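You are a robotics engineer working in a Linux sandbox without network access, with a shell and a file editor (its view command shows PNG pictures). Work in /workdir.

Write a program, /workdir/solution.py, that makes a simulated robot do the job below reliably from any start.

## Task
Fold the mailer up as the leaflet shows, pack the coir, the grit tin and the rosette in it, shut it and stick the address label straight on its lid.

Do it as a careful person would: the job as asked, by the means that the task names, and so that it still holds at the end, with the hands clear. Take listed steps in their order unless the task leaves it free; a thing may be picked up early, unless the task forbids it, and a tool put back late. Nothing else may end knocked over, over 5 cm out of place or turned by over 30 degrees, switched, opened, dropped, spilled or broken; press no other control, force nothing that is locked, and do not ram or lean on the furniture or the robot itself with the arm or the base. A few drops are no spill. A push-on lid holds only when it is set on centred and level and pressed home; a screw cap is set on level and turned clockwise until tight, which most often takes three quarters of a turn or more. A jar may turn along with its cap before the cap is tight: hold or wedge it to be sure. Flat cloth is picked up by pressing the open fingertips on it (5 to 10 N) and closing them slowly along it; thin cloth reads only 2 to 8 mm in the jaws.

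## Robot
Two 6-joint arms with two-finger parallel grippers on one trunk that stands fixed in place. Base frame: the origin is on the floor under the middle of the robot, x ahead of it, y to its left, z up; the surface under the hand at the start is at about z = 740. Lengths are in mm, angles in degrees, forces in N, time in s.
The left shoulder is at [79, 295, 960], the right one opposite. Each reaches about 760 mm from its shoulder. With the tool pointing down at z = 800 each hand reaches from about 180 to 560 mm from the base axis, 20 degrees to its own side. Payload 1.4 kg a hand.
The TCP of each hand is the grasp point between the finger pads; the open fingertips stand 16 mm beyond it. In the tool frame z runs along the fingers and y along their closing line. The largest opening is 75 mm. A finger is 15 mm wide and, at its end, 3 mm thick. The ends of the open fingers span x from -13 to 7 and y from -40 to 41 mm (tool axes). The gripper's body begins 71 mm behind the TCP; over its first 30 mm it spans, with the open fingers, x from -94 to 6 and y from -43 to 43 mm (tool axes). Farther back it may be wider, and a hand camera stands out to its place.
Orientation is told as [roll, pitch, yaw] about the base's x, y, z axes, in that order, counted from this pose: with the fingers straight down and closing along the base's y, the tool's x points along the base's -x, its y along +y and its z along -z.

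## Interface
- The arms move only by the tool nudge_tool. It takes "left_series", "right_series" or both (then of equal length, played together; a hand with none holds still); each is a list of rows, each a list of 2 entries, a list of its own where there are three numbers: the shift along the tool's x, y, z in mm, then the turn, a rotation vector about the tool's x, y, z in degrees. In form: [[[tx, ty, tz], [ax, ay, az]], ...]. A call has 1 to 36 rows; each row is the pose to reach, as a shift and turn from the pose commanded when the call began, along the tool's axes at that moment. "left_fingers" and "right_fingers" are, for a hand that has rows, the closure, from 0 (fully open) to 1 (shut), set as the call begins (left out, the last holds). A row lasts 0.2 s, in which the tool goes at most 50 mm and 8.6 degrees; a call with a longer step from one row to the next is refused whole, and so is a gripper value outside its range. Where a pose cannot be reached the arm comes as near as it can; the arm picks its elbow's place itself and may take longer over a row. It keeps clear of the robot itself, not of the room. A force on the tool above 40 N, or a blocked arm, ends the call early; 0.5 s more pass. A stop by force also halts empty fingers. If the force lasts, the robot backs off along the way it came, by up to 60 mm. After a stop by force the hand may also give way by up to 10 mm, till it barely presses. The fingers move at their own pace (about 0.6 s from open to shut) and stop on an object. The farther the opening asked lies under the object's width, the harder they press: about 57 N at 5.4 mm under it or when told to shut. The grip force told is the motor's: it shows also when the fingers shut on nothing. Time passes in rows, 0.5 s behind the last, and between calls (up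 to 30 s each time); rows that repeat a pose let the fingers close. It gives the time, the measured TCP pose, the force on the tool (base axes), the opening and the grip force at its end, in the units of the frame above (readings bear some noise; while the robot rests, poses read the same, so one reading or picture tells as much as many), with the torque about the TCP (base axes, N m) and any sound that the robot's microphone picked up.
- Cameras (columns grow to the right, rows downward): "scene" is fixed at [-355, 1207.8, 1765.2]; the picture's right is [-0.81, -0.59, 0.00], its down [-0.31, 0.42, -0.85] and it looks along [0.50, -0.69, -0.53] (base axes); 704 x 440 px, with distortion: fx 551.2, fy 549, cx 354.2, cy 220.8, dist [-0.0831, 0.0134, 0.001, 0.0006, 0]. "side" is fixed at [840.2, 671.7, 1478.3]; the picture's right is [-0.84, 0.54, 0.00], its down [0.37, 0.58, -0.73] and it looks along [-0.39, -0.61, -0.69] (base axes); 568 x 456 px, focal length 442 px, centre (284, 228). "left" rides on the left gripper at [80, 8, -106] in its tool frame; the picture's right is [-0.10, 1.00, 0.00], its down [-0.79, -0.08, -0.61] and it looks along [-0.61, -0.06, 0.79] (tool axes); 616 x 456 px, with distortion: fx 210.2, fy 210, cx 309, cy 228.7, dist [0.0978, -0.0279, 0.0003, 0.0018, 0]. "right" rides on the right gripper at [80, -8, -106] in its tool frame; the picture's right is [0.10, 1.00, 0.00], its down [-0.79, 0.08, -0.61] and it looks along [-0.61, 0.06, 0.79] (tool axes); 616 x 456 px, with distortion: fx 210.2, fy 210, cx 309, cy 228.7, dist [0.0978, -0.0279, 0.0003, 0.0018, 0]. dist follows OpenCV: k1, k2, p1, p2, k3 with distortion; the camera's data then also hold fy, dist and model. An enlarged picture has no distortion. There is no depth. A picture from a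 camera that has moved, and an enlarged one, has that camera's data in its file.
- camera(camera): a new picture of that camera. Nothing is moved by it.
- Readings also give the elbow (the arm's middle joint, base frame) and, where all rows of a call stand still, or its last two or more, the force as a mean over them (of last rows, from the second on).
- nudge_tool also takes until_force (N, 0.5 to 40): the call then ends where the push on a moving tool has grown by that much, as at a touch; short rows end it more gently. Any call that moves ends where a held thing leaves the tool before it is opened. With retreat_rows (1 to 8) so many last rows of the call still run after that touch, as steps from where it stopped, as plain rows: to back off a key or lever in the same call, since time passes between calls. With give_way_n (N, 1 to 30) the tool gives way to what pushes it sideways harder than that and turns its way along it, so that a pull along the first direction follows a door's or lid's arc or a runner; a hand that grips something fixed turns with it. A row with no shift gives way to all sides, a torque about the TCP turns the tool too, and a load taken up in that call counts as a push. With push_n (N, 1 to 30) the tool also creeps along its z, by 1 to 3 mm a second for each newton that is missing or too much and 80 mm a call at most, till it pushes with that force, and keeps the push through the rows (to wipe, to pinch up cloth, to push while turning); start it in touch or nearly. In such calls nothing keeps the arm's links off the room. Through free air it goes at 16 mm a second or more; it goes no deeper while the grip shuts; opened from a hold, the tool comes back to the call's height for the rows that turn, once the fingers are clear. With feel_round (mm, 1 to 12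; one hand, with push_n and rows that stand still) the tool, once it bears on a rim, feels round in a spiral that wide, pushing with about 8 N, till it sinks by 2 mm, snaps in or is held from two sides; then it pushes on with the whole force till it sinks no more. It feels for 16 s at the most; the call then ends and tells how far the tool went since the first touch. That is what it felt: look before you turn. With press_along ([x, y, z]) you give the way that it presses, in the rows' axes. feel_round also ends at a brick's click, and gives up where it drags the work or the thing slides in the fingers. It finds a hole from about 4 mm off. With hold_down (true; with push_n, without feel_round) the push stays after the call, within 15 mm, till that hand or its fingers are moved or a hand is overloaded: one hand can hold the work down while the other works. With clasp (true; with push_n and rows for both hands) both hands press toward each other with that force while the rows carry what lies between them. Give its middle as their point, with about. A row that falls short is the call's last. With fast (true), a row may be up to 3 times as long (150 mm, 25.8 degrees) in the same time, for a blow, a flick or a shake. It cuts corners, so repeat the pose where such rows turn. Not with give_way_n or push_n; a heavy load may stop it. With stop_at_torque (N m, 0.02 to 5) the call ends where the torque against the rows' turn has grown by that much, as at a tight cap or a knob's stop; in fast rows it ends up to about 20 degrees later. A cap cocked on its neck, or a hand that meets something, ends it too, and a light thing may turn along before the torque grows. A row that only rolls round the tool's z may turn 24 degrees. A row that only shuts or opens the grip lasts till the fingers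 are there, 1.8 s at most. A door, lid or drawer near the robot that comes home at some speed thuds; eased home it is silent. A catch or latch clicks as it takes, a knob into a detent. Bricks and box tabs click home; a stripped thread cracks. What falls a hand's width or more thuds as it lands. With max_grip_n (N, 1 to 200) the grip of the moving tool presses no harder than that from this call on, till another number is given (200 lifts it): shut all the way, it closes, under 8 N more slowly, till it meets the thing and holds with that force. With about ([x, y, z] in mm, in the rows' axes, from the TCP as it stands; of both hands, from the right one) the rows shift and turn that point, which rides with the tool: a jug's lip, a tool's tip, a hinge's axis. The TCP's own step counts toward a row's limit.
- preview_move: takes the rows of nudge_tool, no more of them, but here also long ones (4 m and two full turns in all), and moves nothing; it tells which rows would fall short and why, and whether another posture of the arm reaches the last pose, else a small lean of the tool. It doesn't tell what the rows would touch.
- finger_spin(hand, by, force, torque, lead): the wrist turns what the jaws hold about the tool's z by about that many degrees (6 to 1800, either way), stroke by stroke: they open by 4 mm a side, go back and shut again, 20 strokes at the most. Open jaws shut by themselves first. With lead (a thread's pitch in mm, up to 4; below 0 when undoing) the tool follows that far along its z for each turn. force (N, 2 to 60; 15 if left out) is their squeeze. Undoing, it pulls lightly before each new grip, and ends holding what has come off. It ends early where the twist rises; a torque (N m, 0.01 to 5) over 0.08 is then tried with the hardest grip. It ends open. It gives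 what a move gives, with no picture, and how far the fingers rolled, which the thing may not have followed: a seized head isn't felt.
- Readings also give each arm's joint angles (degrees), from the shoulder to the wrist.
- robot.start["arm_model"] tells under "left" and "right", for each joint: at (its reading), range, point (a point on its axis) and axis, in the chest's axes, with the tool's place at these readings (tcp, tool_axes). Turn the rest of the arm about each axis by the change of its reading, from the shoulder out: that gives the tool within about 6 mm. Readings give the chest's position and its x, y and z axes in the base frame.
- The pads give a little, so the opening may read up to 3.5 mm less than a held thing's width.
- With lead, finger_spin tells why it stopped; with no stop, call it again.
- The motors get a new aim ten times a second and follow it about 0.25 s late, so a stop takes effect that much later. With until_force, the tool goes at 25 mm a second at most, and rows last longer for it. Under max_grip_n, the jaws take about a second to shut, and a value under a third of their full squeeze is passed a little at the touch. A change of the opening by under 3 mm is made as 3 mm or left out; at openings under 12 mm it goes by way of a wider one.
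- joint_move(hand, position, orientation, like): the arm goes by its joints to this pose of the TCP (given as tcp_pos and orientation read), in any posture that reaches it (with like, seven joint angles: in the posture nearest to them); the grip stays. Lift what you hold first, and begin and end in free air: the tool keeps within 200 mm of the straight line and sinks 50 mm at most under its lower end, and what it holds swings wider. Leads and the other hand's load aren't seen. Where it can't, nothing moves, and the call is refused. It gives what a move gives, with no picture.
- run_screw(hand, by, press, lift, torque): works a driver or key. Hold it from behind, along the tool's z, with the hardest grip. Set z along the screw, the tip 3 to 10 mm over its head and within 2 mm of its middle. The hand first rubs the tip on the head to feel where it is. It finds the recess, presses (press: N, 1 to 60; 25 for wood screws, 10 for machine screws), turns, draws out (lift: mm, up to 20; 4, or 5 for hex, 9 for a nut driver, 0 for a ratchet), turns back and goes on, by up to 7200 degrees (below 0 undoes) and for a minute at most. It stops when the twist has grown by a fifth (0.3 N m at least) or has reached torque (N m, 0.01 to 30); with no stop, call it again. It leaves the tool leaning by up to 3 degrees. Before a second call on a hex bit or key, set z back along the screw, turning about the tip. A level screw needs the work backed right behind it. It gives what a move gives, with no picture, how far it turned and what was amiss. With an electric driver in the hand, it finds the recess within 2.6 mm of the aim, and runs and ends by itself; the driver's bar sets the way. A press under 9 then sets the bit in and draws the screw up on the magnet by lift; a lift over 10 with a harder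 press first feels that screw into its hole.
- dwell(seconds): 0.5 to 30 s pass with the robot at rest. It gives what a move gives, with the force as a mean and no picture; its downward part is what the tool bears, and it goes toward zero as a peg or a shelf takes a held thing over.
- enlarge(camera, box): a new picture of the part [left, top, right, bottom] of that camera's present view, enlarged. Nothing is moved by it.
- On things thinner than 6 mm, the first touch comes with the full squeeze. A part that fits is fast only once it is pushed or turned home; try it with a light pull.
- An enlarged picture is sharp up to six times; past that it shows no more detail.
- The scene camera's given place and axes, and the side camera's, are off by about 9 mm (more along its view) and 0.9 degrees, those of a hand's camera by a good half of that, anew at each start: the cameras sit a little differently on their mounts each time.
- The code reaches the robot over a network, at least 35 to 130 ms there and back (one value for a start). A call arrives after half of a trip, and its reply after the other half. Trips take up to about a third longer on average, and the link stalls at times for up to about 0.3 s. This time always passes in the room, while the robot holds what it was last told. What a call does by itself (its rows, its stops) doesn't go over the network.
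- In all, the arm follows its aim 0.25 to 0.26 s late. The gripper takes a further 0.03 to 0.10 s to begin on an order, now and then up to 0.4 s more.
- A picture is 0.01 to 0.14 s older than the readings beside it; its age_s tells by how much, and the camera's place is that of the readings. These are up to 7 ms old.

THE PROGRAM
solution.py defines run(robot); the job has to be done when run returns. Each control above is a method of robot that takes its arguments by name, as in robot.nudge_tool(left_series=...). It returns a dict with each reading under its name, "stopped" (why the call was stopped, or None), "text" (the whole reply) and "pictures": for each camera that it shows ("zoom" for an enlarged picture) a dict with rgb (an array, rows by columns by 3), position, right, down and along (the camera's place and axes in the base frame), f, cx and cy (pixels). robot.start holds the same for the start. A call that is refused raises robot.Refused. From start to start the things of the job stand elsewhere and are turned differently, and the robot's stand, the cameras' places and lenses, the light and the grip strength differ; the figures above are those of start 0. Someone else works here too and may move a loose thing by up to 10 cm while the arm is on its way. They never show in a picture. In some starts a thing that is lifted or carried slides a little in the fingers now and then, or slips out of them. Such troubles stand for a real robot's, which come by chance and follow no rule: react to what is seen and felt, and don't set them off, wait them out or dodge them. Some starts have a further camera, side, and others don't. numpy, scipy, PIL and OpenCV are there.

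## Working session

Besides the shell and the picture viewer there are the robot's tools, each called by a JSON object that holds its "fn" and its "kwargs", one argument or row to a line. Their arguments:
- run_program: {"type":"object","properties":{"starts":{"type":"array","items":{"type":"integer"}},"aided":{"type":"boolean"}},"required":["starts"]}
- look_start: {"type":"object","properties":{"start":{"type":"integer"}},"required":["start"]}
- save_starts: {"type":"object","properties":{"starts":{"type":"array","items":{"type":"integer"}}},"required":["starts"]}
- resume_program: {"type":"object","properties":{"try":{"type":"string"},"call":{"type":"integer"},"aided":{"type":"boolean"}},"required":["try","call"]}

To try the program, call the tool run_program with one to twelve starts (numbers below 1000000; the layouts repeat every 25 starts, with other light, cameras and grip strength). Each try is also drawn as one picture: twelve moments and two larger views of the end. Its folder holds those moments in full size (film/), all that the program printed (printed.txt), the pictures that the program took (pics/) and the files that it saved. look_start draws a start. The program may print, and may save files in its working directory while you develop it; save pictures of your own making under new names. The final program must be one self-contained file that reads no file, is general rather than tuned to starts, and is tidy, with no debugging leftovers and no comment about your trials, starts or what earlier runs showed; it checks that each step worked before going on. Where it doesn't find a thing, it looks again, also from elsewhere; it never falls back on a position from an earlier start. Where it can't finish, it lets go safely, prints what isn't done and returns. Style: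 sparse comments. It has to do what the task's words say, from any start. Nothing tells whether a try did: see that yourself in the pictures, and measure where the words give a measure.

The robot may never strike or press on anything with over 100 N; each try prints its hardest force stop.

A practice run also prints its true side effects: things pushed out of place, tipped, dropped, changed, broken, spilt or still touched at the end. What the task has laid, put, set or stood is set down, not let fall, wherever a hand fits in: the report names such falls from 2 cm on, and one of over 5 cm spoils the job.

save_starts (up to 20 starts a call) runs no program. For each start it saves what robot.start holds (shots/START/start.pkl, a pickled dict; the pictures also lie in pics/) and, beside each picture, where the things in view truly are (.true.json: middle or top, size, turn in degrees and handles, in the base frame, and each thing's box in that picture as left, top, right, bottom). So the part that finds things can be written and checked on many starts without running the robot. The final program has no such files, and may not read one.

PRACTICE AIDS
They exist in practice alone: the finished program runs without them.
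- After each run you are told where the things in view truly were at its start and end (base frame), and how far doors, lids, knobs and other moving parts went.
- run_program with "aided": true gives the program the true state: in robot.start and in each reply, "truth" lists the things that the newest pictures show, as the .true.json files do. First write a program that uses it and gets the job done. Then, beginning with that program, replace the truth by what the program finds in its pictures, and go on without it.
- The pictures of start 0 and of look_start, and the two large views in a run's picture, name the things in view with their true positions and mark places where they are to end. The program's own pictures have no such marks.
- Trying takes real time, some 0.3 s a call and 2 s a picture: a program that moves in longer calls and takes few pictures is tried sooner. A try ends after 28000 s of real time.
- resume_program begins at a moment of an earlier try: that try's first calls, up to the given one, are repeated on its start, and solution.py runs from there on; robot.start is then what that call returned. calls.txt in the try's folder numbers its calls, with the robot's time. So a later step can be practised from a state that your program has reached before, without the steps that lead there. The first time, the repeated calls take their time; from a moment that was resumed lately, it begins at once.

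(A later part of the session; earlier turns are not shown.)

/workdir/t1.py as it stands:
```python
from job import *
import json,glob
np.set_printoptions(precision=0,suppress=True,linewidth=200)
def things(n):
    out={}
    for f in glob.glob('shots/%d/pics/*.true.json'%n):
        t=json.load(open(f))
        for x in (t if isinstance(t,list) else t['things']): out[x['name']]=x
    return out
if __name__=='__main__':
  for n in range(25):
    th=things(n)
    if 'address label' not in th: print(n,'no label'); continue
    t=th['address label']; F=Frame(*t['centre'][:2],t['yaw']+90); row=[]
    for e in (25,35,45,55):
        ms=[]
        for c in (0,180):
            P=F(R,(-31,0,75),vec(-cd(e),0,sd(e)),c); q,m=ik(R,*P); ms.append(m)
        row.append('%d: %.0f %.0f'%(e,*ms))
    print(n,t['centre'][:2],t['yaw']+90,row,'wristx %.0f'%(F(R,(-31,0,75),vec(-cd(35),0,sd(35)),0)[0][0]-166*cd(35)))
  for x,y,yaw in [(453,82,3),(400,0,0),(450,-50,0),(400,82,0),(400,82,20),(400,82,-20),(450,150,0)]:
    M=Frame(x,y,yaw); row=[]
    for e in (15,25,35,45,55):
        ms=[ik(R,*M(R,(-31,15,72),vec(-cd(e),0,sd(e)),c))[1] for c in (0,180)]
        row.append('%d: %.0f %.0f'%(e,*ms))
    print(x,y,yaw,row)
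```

```bash
cd /workdir && for s in 51 53 60 61 65 67 68 69 71 77 82 87; do echo "### $s"; grep -E "!!" runs/180_start$s/log.txt | grep -vE "heard: (a )?click|left the tool" | grep -v "fetch:346" | cut -c1-190 | head -12; done
```

```text
### 51
### 53
300 tip_back:171 go L 148 136 195 F -10 1 0 w36 back=92 lid=-27 Rinn=3 !! left h..(row 3: joint 4 at its end (1 is at the shoulder); short by 8.0 mm and 0.0 degrees)
431 stroke:267 jaws L -10 97 17 F -1 0 0 w19 !! left h..(row 1: the arm can't take that pose from this posture; short by 0.0 mm and 4.0 degrees)
441 stroke:267 jaws L -9 102 19 F 1 -1 0 w17.7 Ltop=77 Linn=102 !! left h..(row 1: the arm can't take that pose from this posture; short by 0.0 mm and 4.0 degrees)
### 60
231 stroke:266 insi R -14 103 33 F -7 4 13 w9 Rtop=82 !! stopped in row 7 (right hand): the force on the tool passed its limit at 48 N (the readings are from after the
342 pack:385 jaws L 3 43 108 F -6 4 -1 w62 !! heard: thud
### 61
120 crease_back:131 go L -32 142 85 F 0 0 -1 w2 R 5 58 43 F 4 -3 21 w0 back=146 lid=-6 Lbe=-19 Rbe=-19 !! left h..(row 2: joint 6 at its end (1 is at the shoulder); short by 4.0 mm and 0.0 d
121 crease_back:131 go L -36 143 78 F -2 2 6 w2 R -2 60 30 F 2 2 34 w0 back=151 lid=-11 Lbe=-31 Rbe=-31 !! left h..(row 5: joint 6 at its end (1 is at the shoulder); short by 5.0 mm and 0.0 
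122 crease_back:131 go L -36 143 76 F 1 0 -2 w2 R 4 57 33 F -1 2 13 w0 back=154 lid=-13 Lbe=-49 Rbe=-49 !! stopped in row 5 (right hand): the force on the tool passed its limit at 44 N (the 
123 crease_back:131 go L -39 143 71 F 0 -3 -3 w2 R 0 59 24 F 3 -4 27 w0 back=159 lid=-20 Rbe=-63 !! left h..(row 4: joint 6 at its end (1 is at the shoulder); short by 4.0 mm and 0.0 degrees
563 peel:515 trav R -82 378 88 F 0 -3 4 w36 !! the right forearm leant on something, up to 5 N
564 peel:515 sett R -78 377 87 F -2 -4 3 w36 !! the right forearm leant on something, up to 5 N
### 65
### 67
205 stroke:266 insi L -8 102 31 F -7 6 14 w8.8 Ltop=66 Linn=114 y=-10 !! stopped in row 9 (left hand): the force on the tool passed its limit at 43 N (the readings are from after the 
### 68
### 69
### 71
### 77
241 roll:258 go R -31 85 73 F -1 1 -3 w75 Rtop=44 !! stopped in row 5 (right hand): the force on the tool passed its limit at 46 N (the readings are from after the
242 roll:261 insi R -30 85 66 F -2 2 8 w60.3 Rtop=56 y=32 !! stopped in row 4 (right hand): the force on the tool passed its limit at 47 N (the readings are from after the
243 roll:261 insi R -21 85 44 F 3 -2 -1 w50.2 Rbe=92 Rtop=64 Rinn=55 y=34 !! stopped in row 6 (right hand): the force on the tool passed its limit at 40 N (the readings are from after the
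### 82
### 87
```

```bash
cd /workdir && for s in 51 53 60 61 65 67 68 69 71 77 82 87; do echo -n "$s: "; grep -E "^== " runs/180_start$s/log.txt | awk '{gsub("/","",$3); if(n) printf "%s:%d ", substr(n,1,9), $3-p; n=$2; p=$3} END{print ""}'; done
```

```text
51: prepare:31 take_wing:41 raise_bac:17 crease_ba:11 raise_fro:24 first_ear:41 second_ea:18 first_sid:26 second_si:49 to_packin:7 pack:76 fold_flap:85 shut_box:29 turn_box:29 peel:12 stick:33 press:29 
53: prepare:29 take_wing:223 raise_bac:19 crease_ba:11 raise_fro:21 first_ear:43 second_ea:18 first_sid:31 second_si:53 to_packin:8 pack:84 fold_flap:100 shut_box:30 turn_box:43 peel:12 stick:31 press:29 
60: prepare:31 take_wing:53 raise_bac:17 crease_ba:11 raise_fro:25 first_ear:54 second_ea:19 first_sid:24 second_si:50 to_packin:8 pack:313 
61: prepare:31 take_wing:68 raise_bac:17 crease_ba:11 raise_fro:27 first_ear:62 second_ea:28 first_sid:32 second_si:49 to_packin:8 pack:80 fold_flap:86 shut_box:31 turn_box:31 peel:14 stick:50 press:51 
65: prepare:31 take_wing:54 raise_bac:18 crease_ba:11 raise_fro:21 first_ear:39 second_ea:18 first_sid:32 second_si:45 to_packin:7 pack:85 fold_flap:88 
67: prepare:31 take_wing:41 raise_bac:17 crease_ba:11 raise_fro:22 first_ear:43 second_ea:18 first_sid:51 second_si:41 to_packin:7 pack:121 
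68: prepare:41 take_wing:41 raise_bac:19 crease_ba:11 raise_fro:23 first_ear:43 second_ea:20 first_sid:26 second_si:46 to_packin:8 pack:86 fold_flap:95 shut_box:31 turn_box:60 peel:12 stick:32 press:29 
69: prepare:30 take_wing:54 raise_bac:18 crease_ba:11 raise_fro:21 first_ear:37 second_ea:17 first_sid:25 second_si:55 to_packin:7 pack:94 fold_flap:88 shut_box:32 turn_box:31 peel:12 stick:32 press:29 
71: prepare:31 take_wing:53 raise_bac:17 crease_ba:11 raise_fro:23 first_ear:54 second_ea:19 first_sid:33 second_si:55 to_packin:7 pack:69 fold_flap:81 shut_box:33 turn_box:31 peel:15 stick:30 press:29 
77: prepare:34 take_wing:72 raise_bac:18 crease_ba:11 raise_fro:21 first_ear:55 second_ea:17 first_sid:42 second_si:53 to_packin:7 pack:76 fold_flap:95 shut_box:31 turn_box:30 peel:14 stick:32 press:29 
82: prepare:31 take_wing:40 raise_bac:17 crease_ba:11 raise_fro:25 first_ear:47 second_ea:17 first_sid:41 second_si:39 to_packin:8 pack:75 fold_flap:84 shut_box:30 turn_box:29 peel:13 stick:33 press:29 
87: prepare:30 take_wing:66 raise_bac:18 crease_ba:11 raise_fro:23 first_ear:39 second_ea:18 first_sid:34 second_si:40 to_packin:8 pack:65 fold_flap:85 shut_box:31 turn_box:32 peel:14 stick:33 press:29 
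```

```bash
cd /workdir && W=150 ./sg 180_start53 take_wing raise_back | grep -vE "sett|feel" | cut -c1-150 | head -120
```

```text
== take_wing /29 t=40
30 drag:32 trav L 13 133 92 F -7 0 1 w0 R 10 131 92 F -4 5 0 w0
31 drag:32 LOOK L q0.46 err 1 1 r0.1 t0 
32 drag:34 go L 12 132 19 F -1 1 4 w0 R 11 131 17 F 0 -1 3 w0
37 drag:40 shif L -14 123 5 F 5 2 10 w0 R 11 132 4 F 2 -3 7 w0 x=340 yaw=-13
38 drag:40 shif L -29 122 4 F 7 1 9 w0 R 10 133 4 F 2 -3 8 w0 x=330 yaw=-9
39 drag:42 shif L -52 127 70 F 0 0 -2 w0 R 15 133 67 F 0 -1 -3 w0
40 drag:43 trav L -101 200 172 F 1 0 -3 w0 R -25 229 173 F 5 -2 1 w0
41 drag:43 LOOK L q0.49 err 0 0 r0.1 t0 
42 drag:32 trav L 3 133 92 F -2 1 1 w0 R 10 138 93 F -5 5 0 w0
43 drag:32 LOOK L q0.47 err 0 1 r0.1 t0 
44 drag:34 go L 1 135 19 F 0 0 3 w0 R 7 141 19 F 0 0 2 w0
49 drag:40 shif L -6 131 4 F 7 3 10 w0 R 7 144 4 F 2 -3 8 w0 x=327
50 drag:40 shif L -21 130 4 F 8 1 9 w0 R 8 144 4 F 0 -2 8 w0 x=318 yaw=-5
51 drag:42 shif L -35 131 72 F 0 1 -3 w0 R 18 140 67 F 1 0 -3 w0
52 drag:43 trav L -75 210 171 F 0 0 -3 w0 R -30 225 173 F 4 -3 2 w0
53 drag:43 LOOK L q0.53 err 1 0 r0.1 t0 
54 drag:32 trav L 3 133 92 F -6 1 0 w0 R 11 140 94 F -5 5 1 w0
55 drag:32 trav L 9 135 90 F -6 1 0 w0 R 9 138 91 F -5 5 0 w0
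56 drag:32 LOOK L q0.49 err 2 2 r0.3 t0 
57 drag:34 go L 6 137 16 F -1 -1 4 w0 R 9 136 15 F -1 0 3 w0
62 drag:40 shif L 3 135 4 F 7 3 11 w0 R 9 138 4 F -3 1 9 w0
63 drag:40 shif L -1 135 4 F 7 2 10 w0 R 9 138 4 F -5 2 8 w0 x=315 y=61
64 drag:40 shif L -3 134 5 F 7 1 8 w0 R 10 139 4 F -5 2 8 w0 x=312 yaw=-3
65 drag:42 shif L -16 134 70 F 0 1 -3 w0 R 20 135 67 F 0 -1 -2 w0
66 drag:43 trav L -63 214 173 F 3 0 -1 w0 R -35 220 173 F 4 -2 0 w0
67 drag:43 LOOK L q0.52 err 0 -1 r0.4 t0 
68 approach:72 trav L 199 125 83 F -9 2 1 w74.5
69 pry:51 LOOK L q0.47 err 1 -4 r0.4 t0 
70 pry:51 go L 196 123 25 F 1 1 4 w74.5
73 pry:51 go L 203 123 15 F 0 0 3 w74.5
76 pry:53 shif L 205 110 7 F -9 5 6 w74.8 y=59
77 pry:54 shif L 205 111 7 F -1 1 6 w74.5
78 pry:55 shif L 205 111 4 F -3 1 19 w74.5
79 pry:58 turn L 205 111 4 F 1 1 22 w74.5
80 pry:58 turn L 204 110 3 F 2 4 22 w74.5
81 pry:58 turn L 204 110 3 F -2 8 24 w74.5
82 pry:59 jaws L 205 116 5 F -2 8 22 w58.5 Lwin=3
83 pry:62 jaws L 203 124 5 F -3 9 22 w74.1 y=56
84 pry:62 shif L 207 129 30 F 8 -2 -3 w75.1
85 drag:32 trav L 10 142 92 F 6 -1 -1 w0 R 14 135 92 F -5 5 0 w0
86 drag:32 LOOK L q0.47 err 0 0 r-0.4 t0 
87 drag:34 go L 8 137 18 F 0 1 2 w0 R 5 141 17 F 0 0 2 w0
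92 drag:40 shif L 8 138 4 F 6 -2 10 w0 R 6 141 4 F -6 5 6 w0
93 drag:40 shif L 6 139 4 F 6 -2 11 w0 R 8 140 4 F -8 5 8 w0
94 drag:40 shif L 5 139 4 F 7 -2 8 w0 R 8 138 5 F -6 7 8 w0
95 drag:42 shif L -8 141 70 F 0 0 -2 w0 R 27 123 64 F 1 0 -3 w0
96 drag:43 trav L -56 220 173 F 1 0 -3 w0 R -37 215 176 F 3 -2 0 w0
97 drag:43 LOOK L q0.51 err 0 0 r-0.6 t0 
98 drag:32 trav L 3 137 94 F -4 2 1 w0 R 8 137 95 F -6 5 0 w0
99 drag:32 trav L 10 135 90 F -5 1 1 w0 R 7 137 91 F -3 3 1 w0
100 drag:32 LOOK L q0.49 err 2 2 r-0.4 t0 
101 drag:34 go L 11 138 14 F 0 0 3 w0 R 9 136 15 F 1 0 2 w0
106 drag:40 shif L 10 137 4 F 6 -1 11 w0 R 10 137 4 F -5 3 8 w0
107 drag:40 shif L 9 138 5 F 6 -3 10 w0 R 10 137 4 F -5 3 9 w0
108 drag:42 shif L 6 138 69 F -1 1 -3 w0 R 21 127 67 F 1 0 -3 w0
109 drag:43 trav L -56 218 174 F 5 0 2 w0 R -38 215 173 F 4 -2 1 w0
110 drag:43 LOOK L q0.52 err 0 0 r-0.4 t0 
111 approach:72 trav L 203 127 84 F -9 2 1 w74.8
112 pry:51 LOOK L q0.46 err 1 -4 r-0.5 t0 
113 pry:51 go L 199 124 26 F 0 1 2 w74.8
116 pry:51 go L 204 121 16 F 0 1 3 w74.8
119 pry:53 shif L 205 111 6 F -7 5 5 w75.1 Lwin=1 x=309
120 pry:54 shif L 205 112 6 F -2 1 7 w75.1
121 pry:55 shif L 204 112 3 F -6 2 20 w74.8
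122 pry:58 turn L 204 111 3 F -6 4 22 w74.8
123 pry:58 turn L 204 111 3 F -6 8 23 w74.8
124 pry:59 jaws L 204 117 5 F -4 8 22 w58.5 Lwin=4
125 pry:62 jaws L 203 126 5 F -3 9 22 w73.8 Lwin=2 y=53
126 pry:62 shif L 206 130 28 F 3 -1 -4 w74.8
127 drag:32 trav L 8 139 92 F 5 -1 -2 w0 R 14 137 93 F -6 4 1 w0
128 drag:32 LOOK L q0.47 err 0 -1 r-0.1 t0 
129 drag:34 go L 6 137 21 F 0 1 2 w0 R 6 142 19 F 1 1 3 w0
134 drag:40 shif L 6 139 5 F 4 -1 9 w0 R 7 142 4 F -6 5 7 w0
135 drag:40 shif L 3 140 4 F 6 -3 9 w0 R 9 140 5 F -8 6 8 w0
136 drag:40 shif L 3 141 4 F 5 -3 12 w0 R 11 137 5 F -8 6 9 w0
137 drag:42 shif L -5 146 71 F 1 -1 -2 w0 R 30 121 62 F 0 0 -2 w0 y=56
138 drag:43 trav L -54 221 170 F 0 0 -3 w0 R -35 212 177 F 5 -2 1 w0
139 drag:43 trav L -55 219 171 F 1 1 -3 w0 R -41 215 172 F 4 -2 0 w0
140 drag:43 LOOK L q0.52 err 0 -1 r-0.4 t0 
141 drag:32 trav L 4 136 92 F -6 2 1 w0 R 5 136 90 F -5 3 0 w0
142 drag:32 LOOK L q0.46 err 1 1 r-0.1 t0 
143 drag:34 go L 3 137 15 F -2 -1 3 w0 R 7 136 16 F 0 0 2 w0
148 drag:40 shif L 3 138 4 F 4 -2 12 w0 R 6 136 4 F -4 3 9 w0
149 drag:40 shif L 2 138 4 F 4 -3 12 w0 R 6 135 4 F -4 4 7 w0
150 drag:42 shif L -1 139 68 F 0 0 -3 w0 R 17 128 66 F 1 0 -3 w0
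151 drag:43 trav L -54 221 173 F 0 0 -2 w0 R -35 213 175 F 3 -2 1 w0
152 drag:43 LOOK L q0.51 err 0 -1 r-0.2 t0 
153 drag:32 trav L 5 136 95 F -5 2 1 w0 R 10 139 95 F -5 4 0 w0
154 drag:32 trav L 8 135 90 F -6 2 0 w0 R 9 138 92 F -4 3 1 w0
155 drag:32 LOOK L q0.48 err 1 0 r-0.1 t0 
156 drag:34 go L 9 136 16 F 0 0 3 w0 R 8 137 17 F 0 1 2 w0
161 drag:40 shif L 8 137 4 F 5 -2 11 w0 R 8 137 4 F -5 4 9 w0
162 drag:40 shif L 7 137 5 F 5 -3 9 w0 R 8 136 4 F -5 5 6 w0
163 drag:42 shif L 4 139 69 F -1 0 -3 w0 R 21 125 68 F 1 1 -4 w0
164 drag:43 trav L -54 220 174 F 2 0 -1 w0 R -38 216 175 F 4 -2 0 w0
165 drag:43 LOOK L q0.52 err 1 0 r0.0 t0 
166 approach:72 trav L 202 128 84 F -9 2 0 w75.1
167 pry:51 LOOK L q0.48 err 1 -4 r-0.0 t0 
168 pry:51 go L 199 125 27 F 0 1 3 w75.1
171 pry:51 go L 204 121 15 F 1 1 3 w75.1
174 pry:53 shif L 205 110 7 F -7 5 5 w75.1
175 pry:54 shif L 205 110 6 F -1 2 7 w75.1
176 pry:55 shif L 204 110 3 F -3 2 20 w75.1
177 pry:58 turn L 204 110 3 F 0 4 22 w75.1
178 pry:58 turn L 204 109 3 F -6 10 23 w74.8
179 pry:59 jaws L 204 115 5 F -2 8 22 w59.8 Lwin=4
180 pry:62 jaws L 203 124 5 F -1 8 23 w74.1 Lwin=1 y=53
181 pry:62 shif L 206 128 28 F 10 -3 -3 w75.1
182 drag:32 trav L 9 138 91 F 5 0 -1 w0 R 10 136 93 F -4 5 0 w0
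183 drag:32 LOOK L q0.47 err 0 0 r-0.7 t0 
184 drag:34 go L 9 137 18 F 0 0 3 w0 R 2 142 20 F 1 1 3 w0
189 drag:40 shif L 10 139 5 F 5 -2 9 w0 R 2 141 4 F -6 6 7 w0
190 drag:40 shif L 9 140 4 F 5 -3 11 w0 R 4 139 5 F -6 7 8 w0
191 drag:40 shif L 8 141 4 F 5 -3 10 w0 R 5 138 4 F -7 5 10 w0
192 drag:42 shif L -5 146 71 F 0 -1 -3 w0 R 27 122 64 F 0 0 -2 w0 y=56
193 drag:43 trav L -56 221 171 F 1 0 -2 w0 R -37 212 175 F 3 -2 0 w0
194 drag:43 LOOK L q0.52 err 0 0 r0.1 t0 
195 approach:72 trav L 203 124 83 F -9 3 0 w75.1
196 pry:51 LOOK L q0.47 err 0 -4 r-0.0 t0 
```

```bash
cd /workdir && W=150 ./sg 180_start53 take_wing raise_back | grep -E "pry|pinch" | cut -c1-120 | sed -n '1,17p;50,110p'; for s in 51 60 61 65 67 68 69 71 77 82 87; do echo "## $s"; grep -E "pry:(51 (LOOK|feel)|53|54|59)" runs/180_start$s/log.txt | cut -c1-70 | tail -5; done
```

```text
69 pry:51 LOOK L q0.47 err 1 -4 r0.4 t0 
70 pry:51 go L 196 123 25 F 1 1 4 w74.5
71 pry:51 sett L 207 122 25 F -10 2 1 w74.5
72 pry:51 sett L 207 123 25 F -9 1 0 w74.5
73 pry:51 go L 203 123 15 F 0 0 3 w74.5
74 pry:51 feel L 204 123 7 F 1 0 8 w74.5
75 pry:51 feel L 204 123 8 F 0 0 12 w74.5
76 pry:53 shif L 205 110 7 F -9 5 6 w74.8 y=59
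77 pry:54 shif L 205 111 7 F -1 1 6 w74.5
78 pry:55 shif L 205 111 4 F -3 1 19 w74.5
79 pry:58 turn L 205 111 4 F 1 1 22 w74.5
80 pry:58 turn L 204 110 3 F 2 4 22 w74.5
81 pry:58 turn L 204 110 3 F -2 8 24 w74.5
82 pry:59 jaws L 205 116 5 F -2 8 22 w58.5 Lwin=3
83 pry:62 jaws L 203 124 5 F -3 9 22 w74.1 y=56
84 pry:62 shif L 207 129 30 F 8 -2 -3 w75.1
112 pry:51 LOOK L q0.46 err 1 -4 r-0.5 t0 
199 pry:51 sett L 206 121 24 F 3 -1 0 w75.1
200 pry:51 go L 202 122 14 F 0 1 3 w75.1
201 pry:51 feel L 202 122 7 F -3 0 8 w74.8
202 pry:51 feel L 202 123 7 F -2 0 12 w74.8
203 pry:53 shif L 203 110 6 F -8 5 5 w75.1 y=54
204 pry:54 shif L 204 112 6 F 1 0 8 w75.1
205 pry:55 shif L 203 111 3 F -4 1 19 w75.1
206 pry:58 turn L 203 111 3 F -6 5 22 w75.1
207 pry:58 turn L 203 110 3 F -4 7 23 w75.1
208 pry:59 jaws L 203 117 4 F 0 7 22 w58.5 Lwin=3
209 pry:62 jaws L 202 124 5 F -2 8 23 w74.1 y=51
210 pry:62 shif L 205 129 29 F 9 -2 -3 w75.1
225 pry:51 LOOK L q0.48 err 1 -3 r-0.4 t0 
226 pry:51 go L 200 123 28 F -1 1 2 w75.1
227 pry:51 sett L 208 120 25 F -9 3 2 w75.1
228 pry:51 go L 204 121 13 F -1 1 3 w75.1
229 pry:51 feel L 205 122 7 F -6 1 9 w74.8
230 pry:53 shif L 204 113 6 F -8 5 6 w75.1
231 pry:54 shif L 204 113 6 F -4 2 6 w75.1
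232 pry:55 shif L 203 114 3 F -3 2 19 w75.1
233 pry:58 turn L 203 113 3 F -7 6 22 w75.1
234 pry:58 turn L 203 112 3 F -6 9 23 w74.5
235 pry:59 jaws L 203 111 3 F -5 8 22 w73.1
236 pry:61 turn L 206 108 21 F -4 -4 20 w50.7 Lwin=15
237 pry:62 jaws L 206 116 29 F 1 -5 21 w73.8
238 pry:62 shif L 204 123 39 F 10 -5 -2 w75.1
240 pinch_wing:70 LOOK L q0.50 err 0 0 r-0.3 t0 Lwin=17/15
241 pinch_wing:72 go L 198 156 32 F -11 -3 4 w45.9
242 pinch_wing:72 sett L 199 156 32 F -11 -3 3 w45.9
243 pinch_wing:72 feel L 199 155 25 F -8 0 5 w45.6
244 pinch_wing:74 go L 199 154 25 F 10 7 2 w45.9
245 pinch_wing:74 sett L 200 153 26 F 4 2 -1 w45.9
246 pinch_wing:74 sett L 199 153 26 F 5 1 0 w45.9
247 pinch_wing:74 shif L 198 130 25 F 4 5 2 w45.9
248 pinch_wing:74 go L 198 128 26 F 10 5 -1 w45.9
249 pinch_wing:74 sett L 198 128 26 F 12 3 -3 w45.9
250 pinch_wing:74 sett L 198 129 27 F 0 0 -3 w45.9
251 pinch_wing:74 shif L 196 123 27 F 12 3 -4 w45.9
252 pinch_wing:76 jaws L 197 127 32 F -2 0 1 w2 Lwin=34 x=312
## 51
51 pry:51 feel L 204 122 3 F -3 1 7 w74.3
52 pry:51 feel L 204 122 4 F -3 1 12 w74.3
53 pry:53 shif L 203 113 3 F -8 6 6 w74.8 x=282 y=17
54 pry:54 shif L 204 114 3 F 3 0 8 w74.5
58 pry:59 jaws L 201 112 0 F -5 8 21 w73.8
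## 60
63 pry:51 feel L 207 121 2 F -4 1 7 w74.5
64 pry:51 feel L 207 121 3 F -5 1 13 w74.5
65 pry:53 shif L 205 111 2 F -8 6 5 w74.5
66 pry:54 shif L 205 111 2 F -5 3 6 w74.5
70 pry:59 jaws L 205 110 -1 F 1 7 23 w72.9
## 61
77 pry:51 feel L 205 121 5 F -2 0 7 w74.8
78 pry:51 feel L 206 121 5 F 1 0 12 w74.8
79 pry:53 shif L 204 114 4 F -9 6 6 w75
80 pry:54 shif L 204 116 4 F 1 1 7 w75
84 pry:59 jaws L 203 113 2 F 0 5 21 w67.6
## 65
63 pry:51 feel L 208 122 7 F 0 0 8 w74.8
64 pry:51 feel L 208 122 7 F 2 -1 12 w75
65 pry:53 shif L 207 113 6 F -8 5 6 w75
66 pry:54 shif L 207 114 6 F 6 -1 7 w75
70 pry:59 jaws L 205 112 3 F -1 6 23 w72.7
## 67
50 pry:51 feel R 207 125 3 F -2 1 7 w74.8
51 pry:51 feel R 207 124 4 F -2 1 13 w74.8
52 pry:53 shif R 205 113 3 F -7 6 5 w75 y=-19 yaw=-14
53 pry:54 shif R 205 113 3 F -6 6 7 w75
57 pry:59 jaws R 204 112 1 F 1 6 21 w74.5
## 68
60 pry:51 feel L 202 124 5 F 0 0 8 w74.8
61 pry:51 feel L 202 124 5 F -1 0 13 w75
62 pry:53 shif L 201 117 4 F -8 6 6 w75
63 pry:54 shif L 201 119 4 F 6 -1 7 w75
67 pry:59 jaws L 200 116 2 F -5 7 22 w71.2
## 69
62 pry:51 feel R 206 127 6 F 0 0 7 w74.8
63 pry:51 feel R 206 127 6 F -1 0 12 w74.8
64 pry:53 shif R 206 115 5 F -8 6 6 w75.1
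65 pry:54 shif R 206 116 5 F 0 0 7 w75.1
69 pry:59 jaws R 205 114 3 F 1 5 22 w71.1
## 71
65 pry:51 feel L 207 123 3 F -3 2 7 w74.8
66 pry:51 feel L 207 123 4 F -3 2 12 w74.8
67 pry:53 shif L 206 113 3 F -5 8 6 w75.2
68 pry:54 shif L 206 114 3 F 3 -3 7 w75.2
71 pry:59 jaws L 205 113 0 F -2 9 22 w74
## 77
84 pry:51 feel L 208 124 4 F -3 1 8 w74.6
85 pry:51 feel L 208 124 5 F -3 0 12 w74.6
86 pry:53 shif L 208 114 4 F -7 6 6 w74.8
87 pry:54 shif L 208 115 4 F 1 0 6 w74.8
91 pry:59 jaws L 207 113 2 F -2 6 22 w73
## 82
50 pry:51 feel L 205 124 6 F -2 1 8 w74.4
51 pry:51 feel L 205 124 6 F 0 0 12 w74.4
52 pry:53 shif L 204 113 5 F -8 7 6 w74.8
53 pry:54 shif L 205 115 5 F 3 -1 7 w74.8
57 pry:59 jaws L 203 112 2 F -1 5 22 w71.2
## 87
75 pry:51 feel L 206 121 5 F 0 0 7 w74.5
76 pry:51 feel L 206 121 5 F -3 1 12 w74.5
77 pry:53 shif L 205 111 4 F -8 5 6 w74.9
78 pry:54 shif L 205 112 4 F -5 3 6 w74.8
82 pry:59 jaws L 204 111 2 F -5 8 23 w74.3
```

```bash
cd /workdir && W=200 ./sg 180_start77 first_side second_side | cut -c1-170 | head -60; grep -h "passed its limit" runs/179_start*/log.txt | cut -c1-150
```

```text
== first_side /228 t=399
229 approach:72 trav R -16 235 165 F 5 0 2 w0
230 raise_side:240 LOOK R q0.53 err -1 -3 r-0.1 t0 
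231 raise_side:245 go L 3 99 12 F -1 -1 3 w2.2 R -32 273 182 F -3 -4 -2 w0 Lout=16 x=340 y=27 yaw=5 tilt=17
232 raise_side:246 go R -42 268 84 F 1 3 8 w0
233 raise_side:246 go R -45 155 85 F 0 9 14 w0 Rout=12 Rtop=5 x=344
234 raise_side:248 go L 2 96 15 F 0 1 2 w2.2 R -41 144 107 F 1 1 -5 w0 Rout=25 x=348 yaw=7 tilt=19
235 raise_side:248 go L 0 98 16 F 1 2 2 w2.2 R -39 138 89 F -2 1 2 w0 Lout=10 Rout=41 Rtop=2 y=22 tilt=12
236 raise_side:248 go L 2 98 14 F -1 4 2 w2.2 R -38 122 69 F 9 18 23 w0 Lout=5 Rout=77 x=342 yaw=5 tilt=1
237 raise_side:248 go L 1 96 13 F 0 6 2 w2.2 R -31 106 75 F 2 15 15 w0 Lfe=92 Lbe=92 Rout=90 x=340 y=28
238 raise_side:249 go R -26 115 109 F 1 1 -4 w0 Rout=85
239 roll:254 go R -29 139 86 F 1 -1 3 w75 Rout=88
240 roll:254 go R -30 108 73 F -2 5 4 w74.8 Rout=90 Rtop=33 Rinn=12
241 roll:258 go R -31 85 73 F -1 1 -3 w75 Rtop=44 !! row 5 (right hand): FORCE at 46 N 
242 roll:261 insi R -30 85 66 F -2 2 8 w60.3 Rtop=56 y=32 !! row 4 (right hand): FORCE at 47 N 
243 roll:261 insi R -21 85 44 F 3 -2 -1 w50.2 Rbe=92 Rtop=64 Rinn=55 y=34 !! row 6 (right hand): FORCE at 40 N 
244 roll:261 insi R -20 85 19 F -2 3 3 w46.9 Rbe=90 Rout=88 Rtop=70 Rinn=79
245 roll:261 insi R -22 91 20 F 3 -5 -4 w31 Lbe=90 Rinn=88 x=342 y=27
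246 roll:261 insi R -25 97 28 F 4 -4 -3 w18.9 Lfe=89 Rinn=100
247 stroke:266 go R -26 98 37 F 1 -5 -4 w17.4 Rtop=67 Rinn=102 x=346 y=23 yaw=7
248 stroke:266 sett R -24 98 37 F 1 -4 -4 w17.4 y=21
249 stroke:266 jaws R -25 99 37 F 1 -4 -1 w10.1 Rout=90 Rinn=111
250 stroke:266 insi R -24 102 17 F -9 2 33 w9 Lbe=88 Rtop=72 Rinn=108
251 stroke:267 jaws R -25 103 11 F -2 -1 8 w18 Rtop=69
252 palm:271 go R -16 103 13 F -1 -1 4 w18.5 Rinn=112 x=357 y=26 yaw=10
253 palm:271 sett R -16 102 21 F -2 -4 -5 w18.3 Rtop=67 x=365 yaw=12 tilt=3
254 palm:271 sett R -16 101 24 F 1 -6 -5 w18.3 y=22
255 palm:271 jaws R -16 100 24 F 0 -6 -1 w15.4
256 palm:276 jaws R -13 101 24 F -2 -3 -4 w18.5
257 stroke:266 go R -11 99 40 F 2 -1 -5 w18.5 Rtop=60 Rinn=110 x=344 y=19 yaw=5 tilt=1
258 stroke:266 sett R -11 101 38 F 4 -3 -3 w18.5 Rinn=113 x=338 yaw=3
259 stroke:266 jaws R -11 101 37 F 3 -4 -1 w8.8 Rtop=63 Rinn=117
260 stroke:266 insi R -8 103 16 F -9 1 27 w8.8 Rtop=65 Rinn=115
261 stroke:267 jaws R -11 105 11 F -3 -1 9 w18
262 palm:271 go R -2 105 15 F -3 -2 7 w18.5 Rtop=75 Rinn=105 x=347 y=24 yaw=7
263 palm:271 sett R 1 103 21 F -3 -2 -4 w18 Rtop=72 x=354 y=21 yaw=9
264 palm:271 sett R 1 102 24 F 0 -3 -6 w18
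265 palm:271 jaws R 1 101 24 F 0 -4 -1 w10.8 Lfe=87 Rinn=108 y=17
266 palm:273 go R 1 102 17 F -4 -4 10 w11 x=357 y=23
267 palm:275 shif R 1 102 15 F -8 -3 26 w11 Rtop=84 Rinn=97 !! heard: click, click !! row 4 (right hand): FORCE at 47 N 
268 palm:276 jaws R 3 100 17 F -5 1 13 w17.8
269 seat:283 jaws R 5 98 17 F -5 -1 10 w29.7
270 seat:283 leav R -36 105 96 F 1 0 -4 w29.9 Lfe=90 Lbe=90 x=354
== second_side /270 t=466
244 palm:275 shif R -6 102 15 F -9 -1 20 w13 Lbe=91 Rtop=81 Rinn=99 !! heard: click, click !! stopped in row 4 (right hand): the force on the tool pas
582 stick:517 jaws R -21 31 95 F 0 1 2 w12.1 lab 3 4 87 r1 t14 [810.0, 844.0] !! hardest press of base, trunk or arm so far: 32 N !! stopped in row 1 
123 crease_back:133 go L -26 141 72 F -5 -2 7 w1.9 R -1 51 24 F 0 0 14 w0 lid=-46 Lwin=-1 x=378 !! left h..(row 4: joint 6 at its end (1 is at the sho
284 stroke:266 insi L -6 100 31 F -8 3 13 w8.7 Ltop=82 Linn=99 !! heard: click, click !! stopped in row 8 (left hand): the force on the tool passed it
256 stroke:266 insi R -26 103 28 F -3 3 17 w8.8 Lfe=90 Rtop=80 Rinn=101 !! heard: click, click !! stopped in row 9 (right hand): the force on the tool
258 stroke:266 insi R -4 102 32 F -9 4 15 w8.8 Rtop=80 Rinn=100 y=0 !! heard: click, click !! stopped in row 9 (right hand): the force on the tool pas
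228 fold_ear:198 go R 140 145 17 F -10 0 2 w0 y=26 !! stopped in row 10 (right hand): the force on the tool passed its limit at 40 N (the readings are
```

```bash
cd /workdir && cat t32.py | head -40; cat dry.py | head -80; cat t9.py
```

```text
from job import *
import t1, dry
np.set_printoptions(precision=0,suppress=True,linewidth=200)
EDGE_Y=dict(zip(range(25),[575,675,627,585,525,688,690,540,640,537,625,580,585,600,610,580,635,655,520,700,645,635,605,670,697]))
B=dry.Fake(None,L)
if __name__=='__main__':
  for n in range(25):
    t=t1.things(n)['address label']; F=Frame(*t['centre'][:2],t['yaw']+90); row=[]
    for slew in range(-30,46,10):
        ps=[label_pose(F,slew,*v) for v in PEEL]; B.wall=-2000; m=B.margin(R,*ps); mi=min(ik(R,*p)[1] for p in ps); B.wall=-EDGE_Y[n]
        row.append('%3d(%3d)/%3d'%(m,mi,min(B.off_wall(R,p) for p in ps+[label_pose(F,slew,35,110,30)])))
    print('%2d'%n,t['centre'][:2],'%4d'%F.yaw,' '.join(row),'| chosen',slews(B,F)[:3])
"dry run of stages: IK margins by line for given places"
import sys, job, eye, bot, dev, t1, collections, model
from job import *
class Fake(Bot):
    clicks=property(lambda s:len(s.rows),lambda s,v:None)
    def __init__(s,box,first,th=None):
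        s.err={h:np.zeros(18) for h in SG}; s.cmd={h:parked(h) for h in SG}; s.pressed={}; s.packed=set(); s.wall=-900; s.stop=None; s.box=box; s.first=first; s.rows=[]; s.both=[]; s.w={L:0,R:0}
        s.last={L+'_moment':[-9,0,0],R+'_moment':[9,0,0]}; th=th or t1.things(13)
        s.seen={k:Frame(*th[n]['centre'][:2],th[n]['yaw']+90*(k=='label')) for k,n in zip(FOOT,('coir','grit tin','rosette','address label'))}
    def pose(s,h): return s.cmd[h]
    def force(s,h): return vec(0,0,30)
    def width(s,h): return 70 if sys._getframe(1).f_code.co_name=='pry' else 9 if sys._getframe(1).f_code.co_name in("seat","stroke","palm") else 50
    def feel(s,h,force=8): s.cmd[h]=lifted(s.cmd[h],-8)
    def reaches(s,h,pose): return True
    def judge_thing(s,*a): pass
    def pic(s,*a): pass
    def sabotage(s,h): return False
    keep_label=pic
    def send(s,rows,jaws=None,**k):
        f=sys._getframe(1)
        while not f.f_code.co_filename.endswith('job.py'): f=f.f_back
        s.w.update(jaws or {})
        for i in range(len(next(iter(rows.values())))): s.both.append(('%s:%d'%(f.f_code.co_name,f.f_lineno),*[rows[h][i] if h in rows else s.cmd[h] for h in SG],dict(s.w)))
        for h,w in rows.items(): s.cmd[h]=w[-1]; s.rows+=[('%s:%d%s'%(f.f_code.co_name,f.f_lineno,h[0].upper()),h,p,s.w[h],s.box.copy()) for p in w]
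        return True
def nolook(B,h,*a,**k):
    if B.box.A['back']>95 and B.box.A['front']>80: B.box.A['back']=90
    return B.place
job.look=eye.look=nolook; job.glance=lambda *a,**k:True
job.holding=lambda *a:True; STAGES=[f for fs in STEPS.values() for f in fs]
job.front_edge=lambda *a:50
job.need=lambda *a:None
job.scout=lambda *a:None; job.held_label=lambda *a:np.zeros(3); job.spy=lambda *a,**k:None; Fake.shot=lambda s,h:type("S",(),{"view":lambda s,e:None})()
def close_in(B,h,name,pose,jaws): B.travel({h:pose(B.seen[name])},{h:jaws}); return B.seen[name]
job.close_in=close_in
def unpacked(B,real=job.unpacked):
    B.shot=lambda h:type('S',(),{'view':lambda s,e:None})(); job.spy=lambda *a,**k:B.place; job.blobs=lambda *a:[]; real(B); return []
job.unpacked=unpacked
def costed(M): M.cost=0; return M
def dry(first,place,stages=None,things=None):
    if things is None: job.spot=lambda B,x,*a,**k:costed(Frame(x,*place))
    B=Fake(Mailer((380,place[0],740),rv(UP*place[1])),first); B.things=things
    for f in stages or STAGES[1:]: f(B)
    return B
def worst(B,lim=4):
    W={}
    for tag,h,p,w,box in B.rows:
        q,m=ik(h,*p); j=np.minimum(q-LIMITS[:,0],LIMITS[:,1]-q)
        if off_trunk(*p)<0 and off_trunk(*p)<W.get(tag+'T',(0,))[0]: W[tag+'T']=off_trunk(*p),''
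        if m<W.get(tag,(lim,))[0]: W[tag]=m,'J%d'%(j.argmin()+1) if j.min()<=m+1e-6 else 'far'
    return ' '.join('%s %.0f%s'%(t,*v) for t,v in W.items())
def arms(B,lim=25):
    W={}
    for tag,pl,pr,w in B.both[::2]: W[tag]=min(W.get(tag,999),model.arms(pl,pr))
    return ' '.join('%s[%d]'%kv for kv in W.items() if kv[1]<lim)
def hands(B,lim=25):
    W={}
    for tag,pl,pr,w in B.both[::2]:
        if norm(pl[0]-pr[0])<330: W[tag]=min(W.get(tag,(999,)),model.hands(pl,w[L],pr,w[R]))
    return ' '.join('%s[%d %s]'%(k,*v) for k,v in W.items() if v[0]<lim)
def room_gaps(B,th,lim=12):
    "the hands' gaps to the feeder, the goods and the table"
    t=th['address label']; F=Frame(*t['centre'][:2],t['yaw']+90).moved(37.7); t=th['grit tin']; G=Frame(*t['centre'][:2],t['yaw']); W={}; packed=False
    for tag,h,p,w,box in B.rows[::2]:
        P,names=model.skin(10*round(w/10)); X=P@p[1].T+p[0]; f=tag.split(':')[0]; packed|=f=='put'
        for k,M,size in (('feeder',F,(60,59,77)),('board',G,(50,130,9)),('goods',G,(30,112,42))):
            if k!='feeder' and f=='fetch' or k=='goods' and packed: continue
            d=abs((X-M.o)@M.R)-size; d=norm(np.maximum(d,0),1)+np.minimum(d.max(1),0); i=d.argmin()
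            if k=='feeder' and f=='peel' and names[i][:3] in ('tip','fin'): continue
            W[tag]=min(W.get(tag,(999,)),(round(d[i]),k+'/'+names[i]))
        far=np.array([n[:3] not in ('tip','fin') for n in names]); W[tag]=min(W[tag] if tag in W else (999,),(round(X[far,2].min()-740),'table'))
    return ' '.join('%s[%d %s]'%(k,*v) for k,v in W.items() if v[0]<lim)
if __name__=='__main__':
    B=dry(L,(40,0)); print(worst(B)); print(arms(B,40)); print(hands(B,35))
from dry import *
import t1,dev,time,sys
from t32 import EDGE_Y
spots=[]; real=job.spot
f=lambda M:'%.0f,%.0f,%.0f'%(*M.o[:2],M.yaw)
for n in (map(int,sys.argv[1:]) if sys.argv[1:] else range(25)):
    th=t1.things(n); m=th['mailer']; t=time.time()
    B=Fake(Mailer((*m['centre'][:2],740),rv(UP*(m['yaw']+90))),L,th); B.things=obstacles(B); job.print=lambda *a:None; out=[]; B.wall=-EDGE_Y[n]
    for st in STAGES[1:]: st(B); out.append(f(B.place))
    print(n,B.first[0],' '.join(o for i,o in enumerate(out) if i==0 or o!=out[i-1]),'|',worst(B,1),'|',arms(B,12),'|',room_gaps(B,th,6),'| wall',min((round(B.off_wall(h,p)),tag) for tag,h,p,w,box in B.rows))
```

```bash
cd /workdir && python3 t32.py; grep -hE "wall -?[0-9]+" runs/180_start*/log.txt | cut -c1-80; sed -n 140,253p see.py | grep -n -A16 "def table_end"
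```

```text
 0 [496.0, -267.0]  -18 -19(-19)/235   0(  0)/235   8(  9)/235   0(  0)/235  -4( -3)/210  -4( -3)/177   0(  0)/142   5(  6)/110 | chosen [-10, 45, -15]
 1 [383.0, -396.0]   31   2(  3)/148  17( 21)/117  14( 24)/ 84  14( 20)/ 54  19( 20)/ 11   9(  9)/-24 -11(-10)/-49 -30(-29)/-63 | chosen [0, -5, 5]
 2 [353.0, -352.0]   -6 -134(-133)/207 -124(-124)/149 -58(-58)/ 81 -22(-18)/111  -5(  0)/135  -7( 10)/100 -10( 17)/ 65  -8( 15)/ 13 | chosen [10, 15, 20]
 3 [417.0, -331.0]   20 -22(-22)/149  -4( -3)/125  11( 13)/ 93  21( 21)/ 60  24( 24)/ 29  19( 19)/  3  17( 17)/-34   8(  8)/-65 | chosen [0, -5, 5]
 4 [394.0, -254.0]   29 -37(-36)/129 -15(-14)/107   6(  6)/ 82  14( 14)/ 51  21( 24)/ 24  19( 19)/  3  16( 17)/-26  15( 15)/-49 | chosen [0, 5, -5]
 5 [375.0, -444.0]  -29 -21(-20)/196 -35(-34)/195 -35(-35)/193 -25(-24)/175  -9( -8)/176   8(  8)/153   4( 16)/120  -1( 17)/ 87 | chosen [20, 25, 30]
 6 [437.0, -374.0]  -22   3(  3)/262  -8( -8)/260 -16(-16)/258 -17(-16)/255 -10(-10)/231   0(  0)/200  11( 11)/165  23( 23)/133 | chosen [30, 35, 40]
 7 [455.0, -295.0]  -18 -16(-16)/187   2(  2)/185  -7( -6)/183 -15(-14)/175 -16(-15)/147 -11(-10)/114  -3( -2)/ 79   7(  7)/ 47 | chosen [45, 40, -20]
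 8 [476.0, -360.0]   -5  -4( -4)/212  -4( -3)/209   0(  0)/197   6(  7)/170  16( 16)/137  28( 28)/102  25( 25)/ 70  17( 17)/ 42 | chosen [5, 10, 15]
 9 [387.0, -243.0]   14 -46(-46)/164 -44(-44)/176 -30(-30)/130 -10(-10)/111   3(  5)/ 87  12( 14)/ 58  15( 19)/ 34  14( 14)/  5 | chosen [20, 25, 15]
10 [379.0, -363.0]    8 -48(-47)/150 -23(-23)/140  -6(  1)/140   8( 10)/108   7( 20)/ 74   6( 19)/ 43   7( 17)/ -3  15( 18)/-42 | chosen [5, 0, 10]
11 [365.0, -290.0]   11 -105(-105)/201 -79(-79)/121 -30(-30)/105 -12( -2)/116   0(  6)/ 92   0( 17)/ 62   2( 17)/ 28   6( 16)/-11 | chosen [30, 15, 10]
12 [439.0, -302.0]   23 -16(-16)/172  -1( -1)/146  14( 15)/112  23( 23)/ 80  27( 27)/ 51  20( 20)/ 26  16( 16)/ -2  13( 13)/-32 | chosen [0, -5, 5]
13 [503.0, -289.0]   11  -1( -1)/231   3(  3)/207   9(  9)/181  17( 18)/146  28( 28)/113  32( 32)/ 83  23( 23)/ 58  15( 15)/ 37 | chosen [0, -5, 5]
14 [467.0, -310.0]   10 -11(-11)/221  -4( -4)/199   3(  4)/173  14( 15)/139  26( 26)/105  28( 28)/ 75  20( 20)/ 49  14( 14)/ 23 | chosen [0, 5, 10]
15 [375.0, -320.0]  -10 -33(-32)/196 -75(-74)/193 -107(-107)/149 -48(-47)/ 86 -23(-21)/ 85  -9(  1)/ 97   0( 10)/ 66  -1( 16)/ 36 | chosen [30, 25, 35]
16 [423.0, -392.0]   21  -6( -6)/138  11( 11)/112  25( 25)/ 79  26( 27)/ 46  20( 21)/ 16  18( 18)/-20  11( 12)/-59 -14(-14)/-85 | chosen [0, -5, 5]
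17 [401.0, -362.0]  -29 -30(-30)/245 -13( -4)/244 -31(-30)/242 -44(-43)/238 -40(-40)/185 -27(-27)/159 -11(-11)/153   5(  5)/136 | chosen [45, 40, 35]
18 [375.0, -330.0]   26 -29(-29)/ 45  -3( -1)/ 43   9( 11)/ 10   9( 22)/-21  10( 20)/-49  14( 19)/-90  16( 16)/-122  -3( -3)/-143 | chosen [-10, -15, -20]
19 [445.0, -405.0]  -36 -21(-21)/254  -1( -1)/252  -3( -2)/251 -13(-12)/248 -16(-15)/246 -13(-12)/229  -5( -5)/199   3(  3)/166 | chosen [45, -15, 40]
20 [507.0, -331.0]  -28 -22(-22)/266  -3( -3)/264   7(  7)/262   3(  3)/259  -1( -1)/250  -2( -2)/220   0(  0)/186   4(  5)/153 | chosen [-5, -10, 0]
21 [378.0, -398.0]   -3 -47(-47)/163 -29(-28)/140 -10( -8)/144   4(  6)/121   8( 15)/ 87   4( 21)/ 52   3( 17)/ 14  11( 16)/-36 | chosen [5, 10, 15]
22 [390.0, -333.0]  -22 -27(-27)/218 -23(-17)/216 -48(-48)/214 -72(-71)/181 -45(-45)/119 -26(-26)/108  -7( -5)/109   4( 11)/ 89 | chosen [40, 45, 35]
23 [451.0, -321.0]  -10   0(  0)/285 -10( -9)/282 -13(-13)/280 -10(-10)/254  -3( -2)/224   7(  7)/188  20( 20)/155  21( 21)/126 | chosen [25, 30, 35]
24 [450.0, -422.0]    6  -8( -7)/198   4(  4)/186  18( 18)/159  29( 29)/128  29( 29)/ 93  21( 21)/ 62  16( 16)/ 28  14( 14)/-16 | chosen [0, -5, 5]
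0 [0, -5, 5, -10] wall -675 [ 387.2 -387.2  740. ] 32.7554461167347
0 [0, -5, 5, -10] wall -675 [ 386.8 -387.2  740. ] 32.54635995836202
0 [0, -5, 5, -10] wall -585 [ 422.4 -328.4  740. ] 20.9742340920253
0 [0, -5, 5, -10] wall -585 [ 422.2 -328.4  740. ] 21.399519192481208
35 [35, 30, 15, 25] wall -585 [ 372.4 -286.1  740. ] 12.253071104520572
35 [35, 30, 15, 25] wall -585 [ 373.  -286.4  740. ] 12.148699718549054
0 [0, 5, -5, -10] wall -595 [ 379.2 -335.5  740. ] 25.480896453820407
0 [0, 5, -5, -10] wall -595 [ 378.7 -335.4  740. ] 25.760401711587633
45 [45, -15, -20, 40] wall -690 [ 444.5 -407.1  740. ] -35.914159665738765
45 [45, -15, -20, 40] wall -690 [ 444.6 -407.5  740. ] -35.678125751277506
5 [5, 10, 15, 0] wall -620 [ 378.8 -384.9  740. ] -1.035895792503112
5 [5, 10, 0, 15] wall -620 [ 378.2 -385.3  740. ] -1.036570665815077
15 [15, 20, 25, 30] wall -625 [ 372.  -345.9  740. ] -3.493845669238411
15 [15, 20, 25, 30] wall -625 [ 371.5 -345.3  740. ] -4.293268807586529
45 [45, 40, -20, 35] wall -540 [ 445.6 -296.6  740. ] -17.381469695019803
45 [45, 40, -20, 35] wall -540 [ 445.6 -296.6  740. ] -17.165569157642807
0 [0, -5, 5, -10] wall -585 [ 452.5 -298.6  740. ] 23.889997012473415
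0 [0, -5, 5, -10] wall -585 [ 452.8 -299.7  740. ] 24.016575632372707
110:def table_end(cam):
111-    "The y at which the wood ends on the right, where a wall may stand."
112-    V=overhead(cam,TABLE,(230,700),(-850,-400),5.); known=V[...,2]<.1; warm=V[...,1]
113-    wood=(known&(warm>.7*np.percentile(warm[known],90))).sum(0)-.4*known.sum(0)
114-    return -850+5*np.cumsum(wood).argmin()
```

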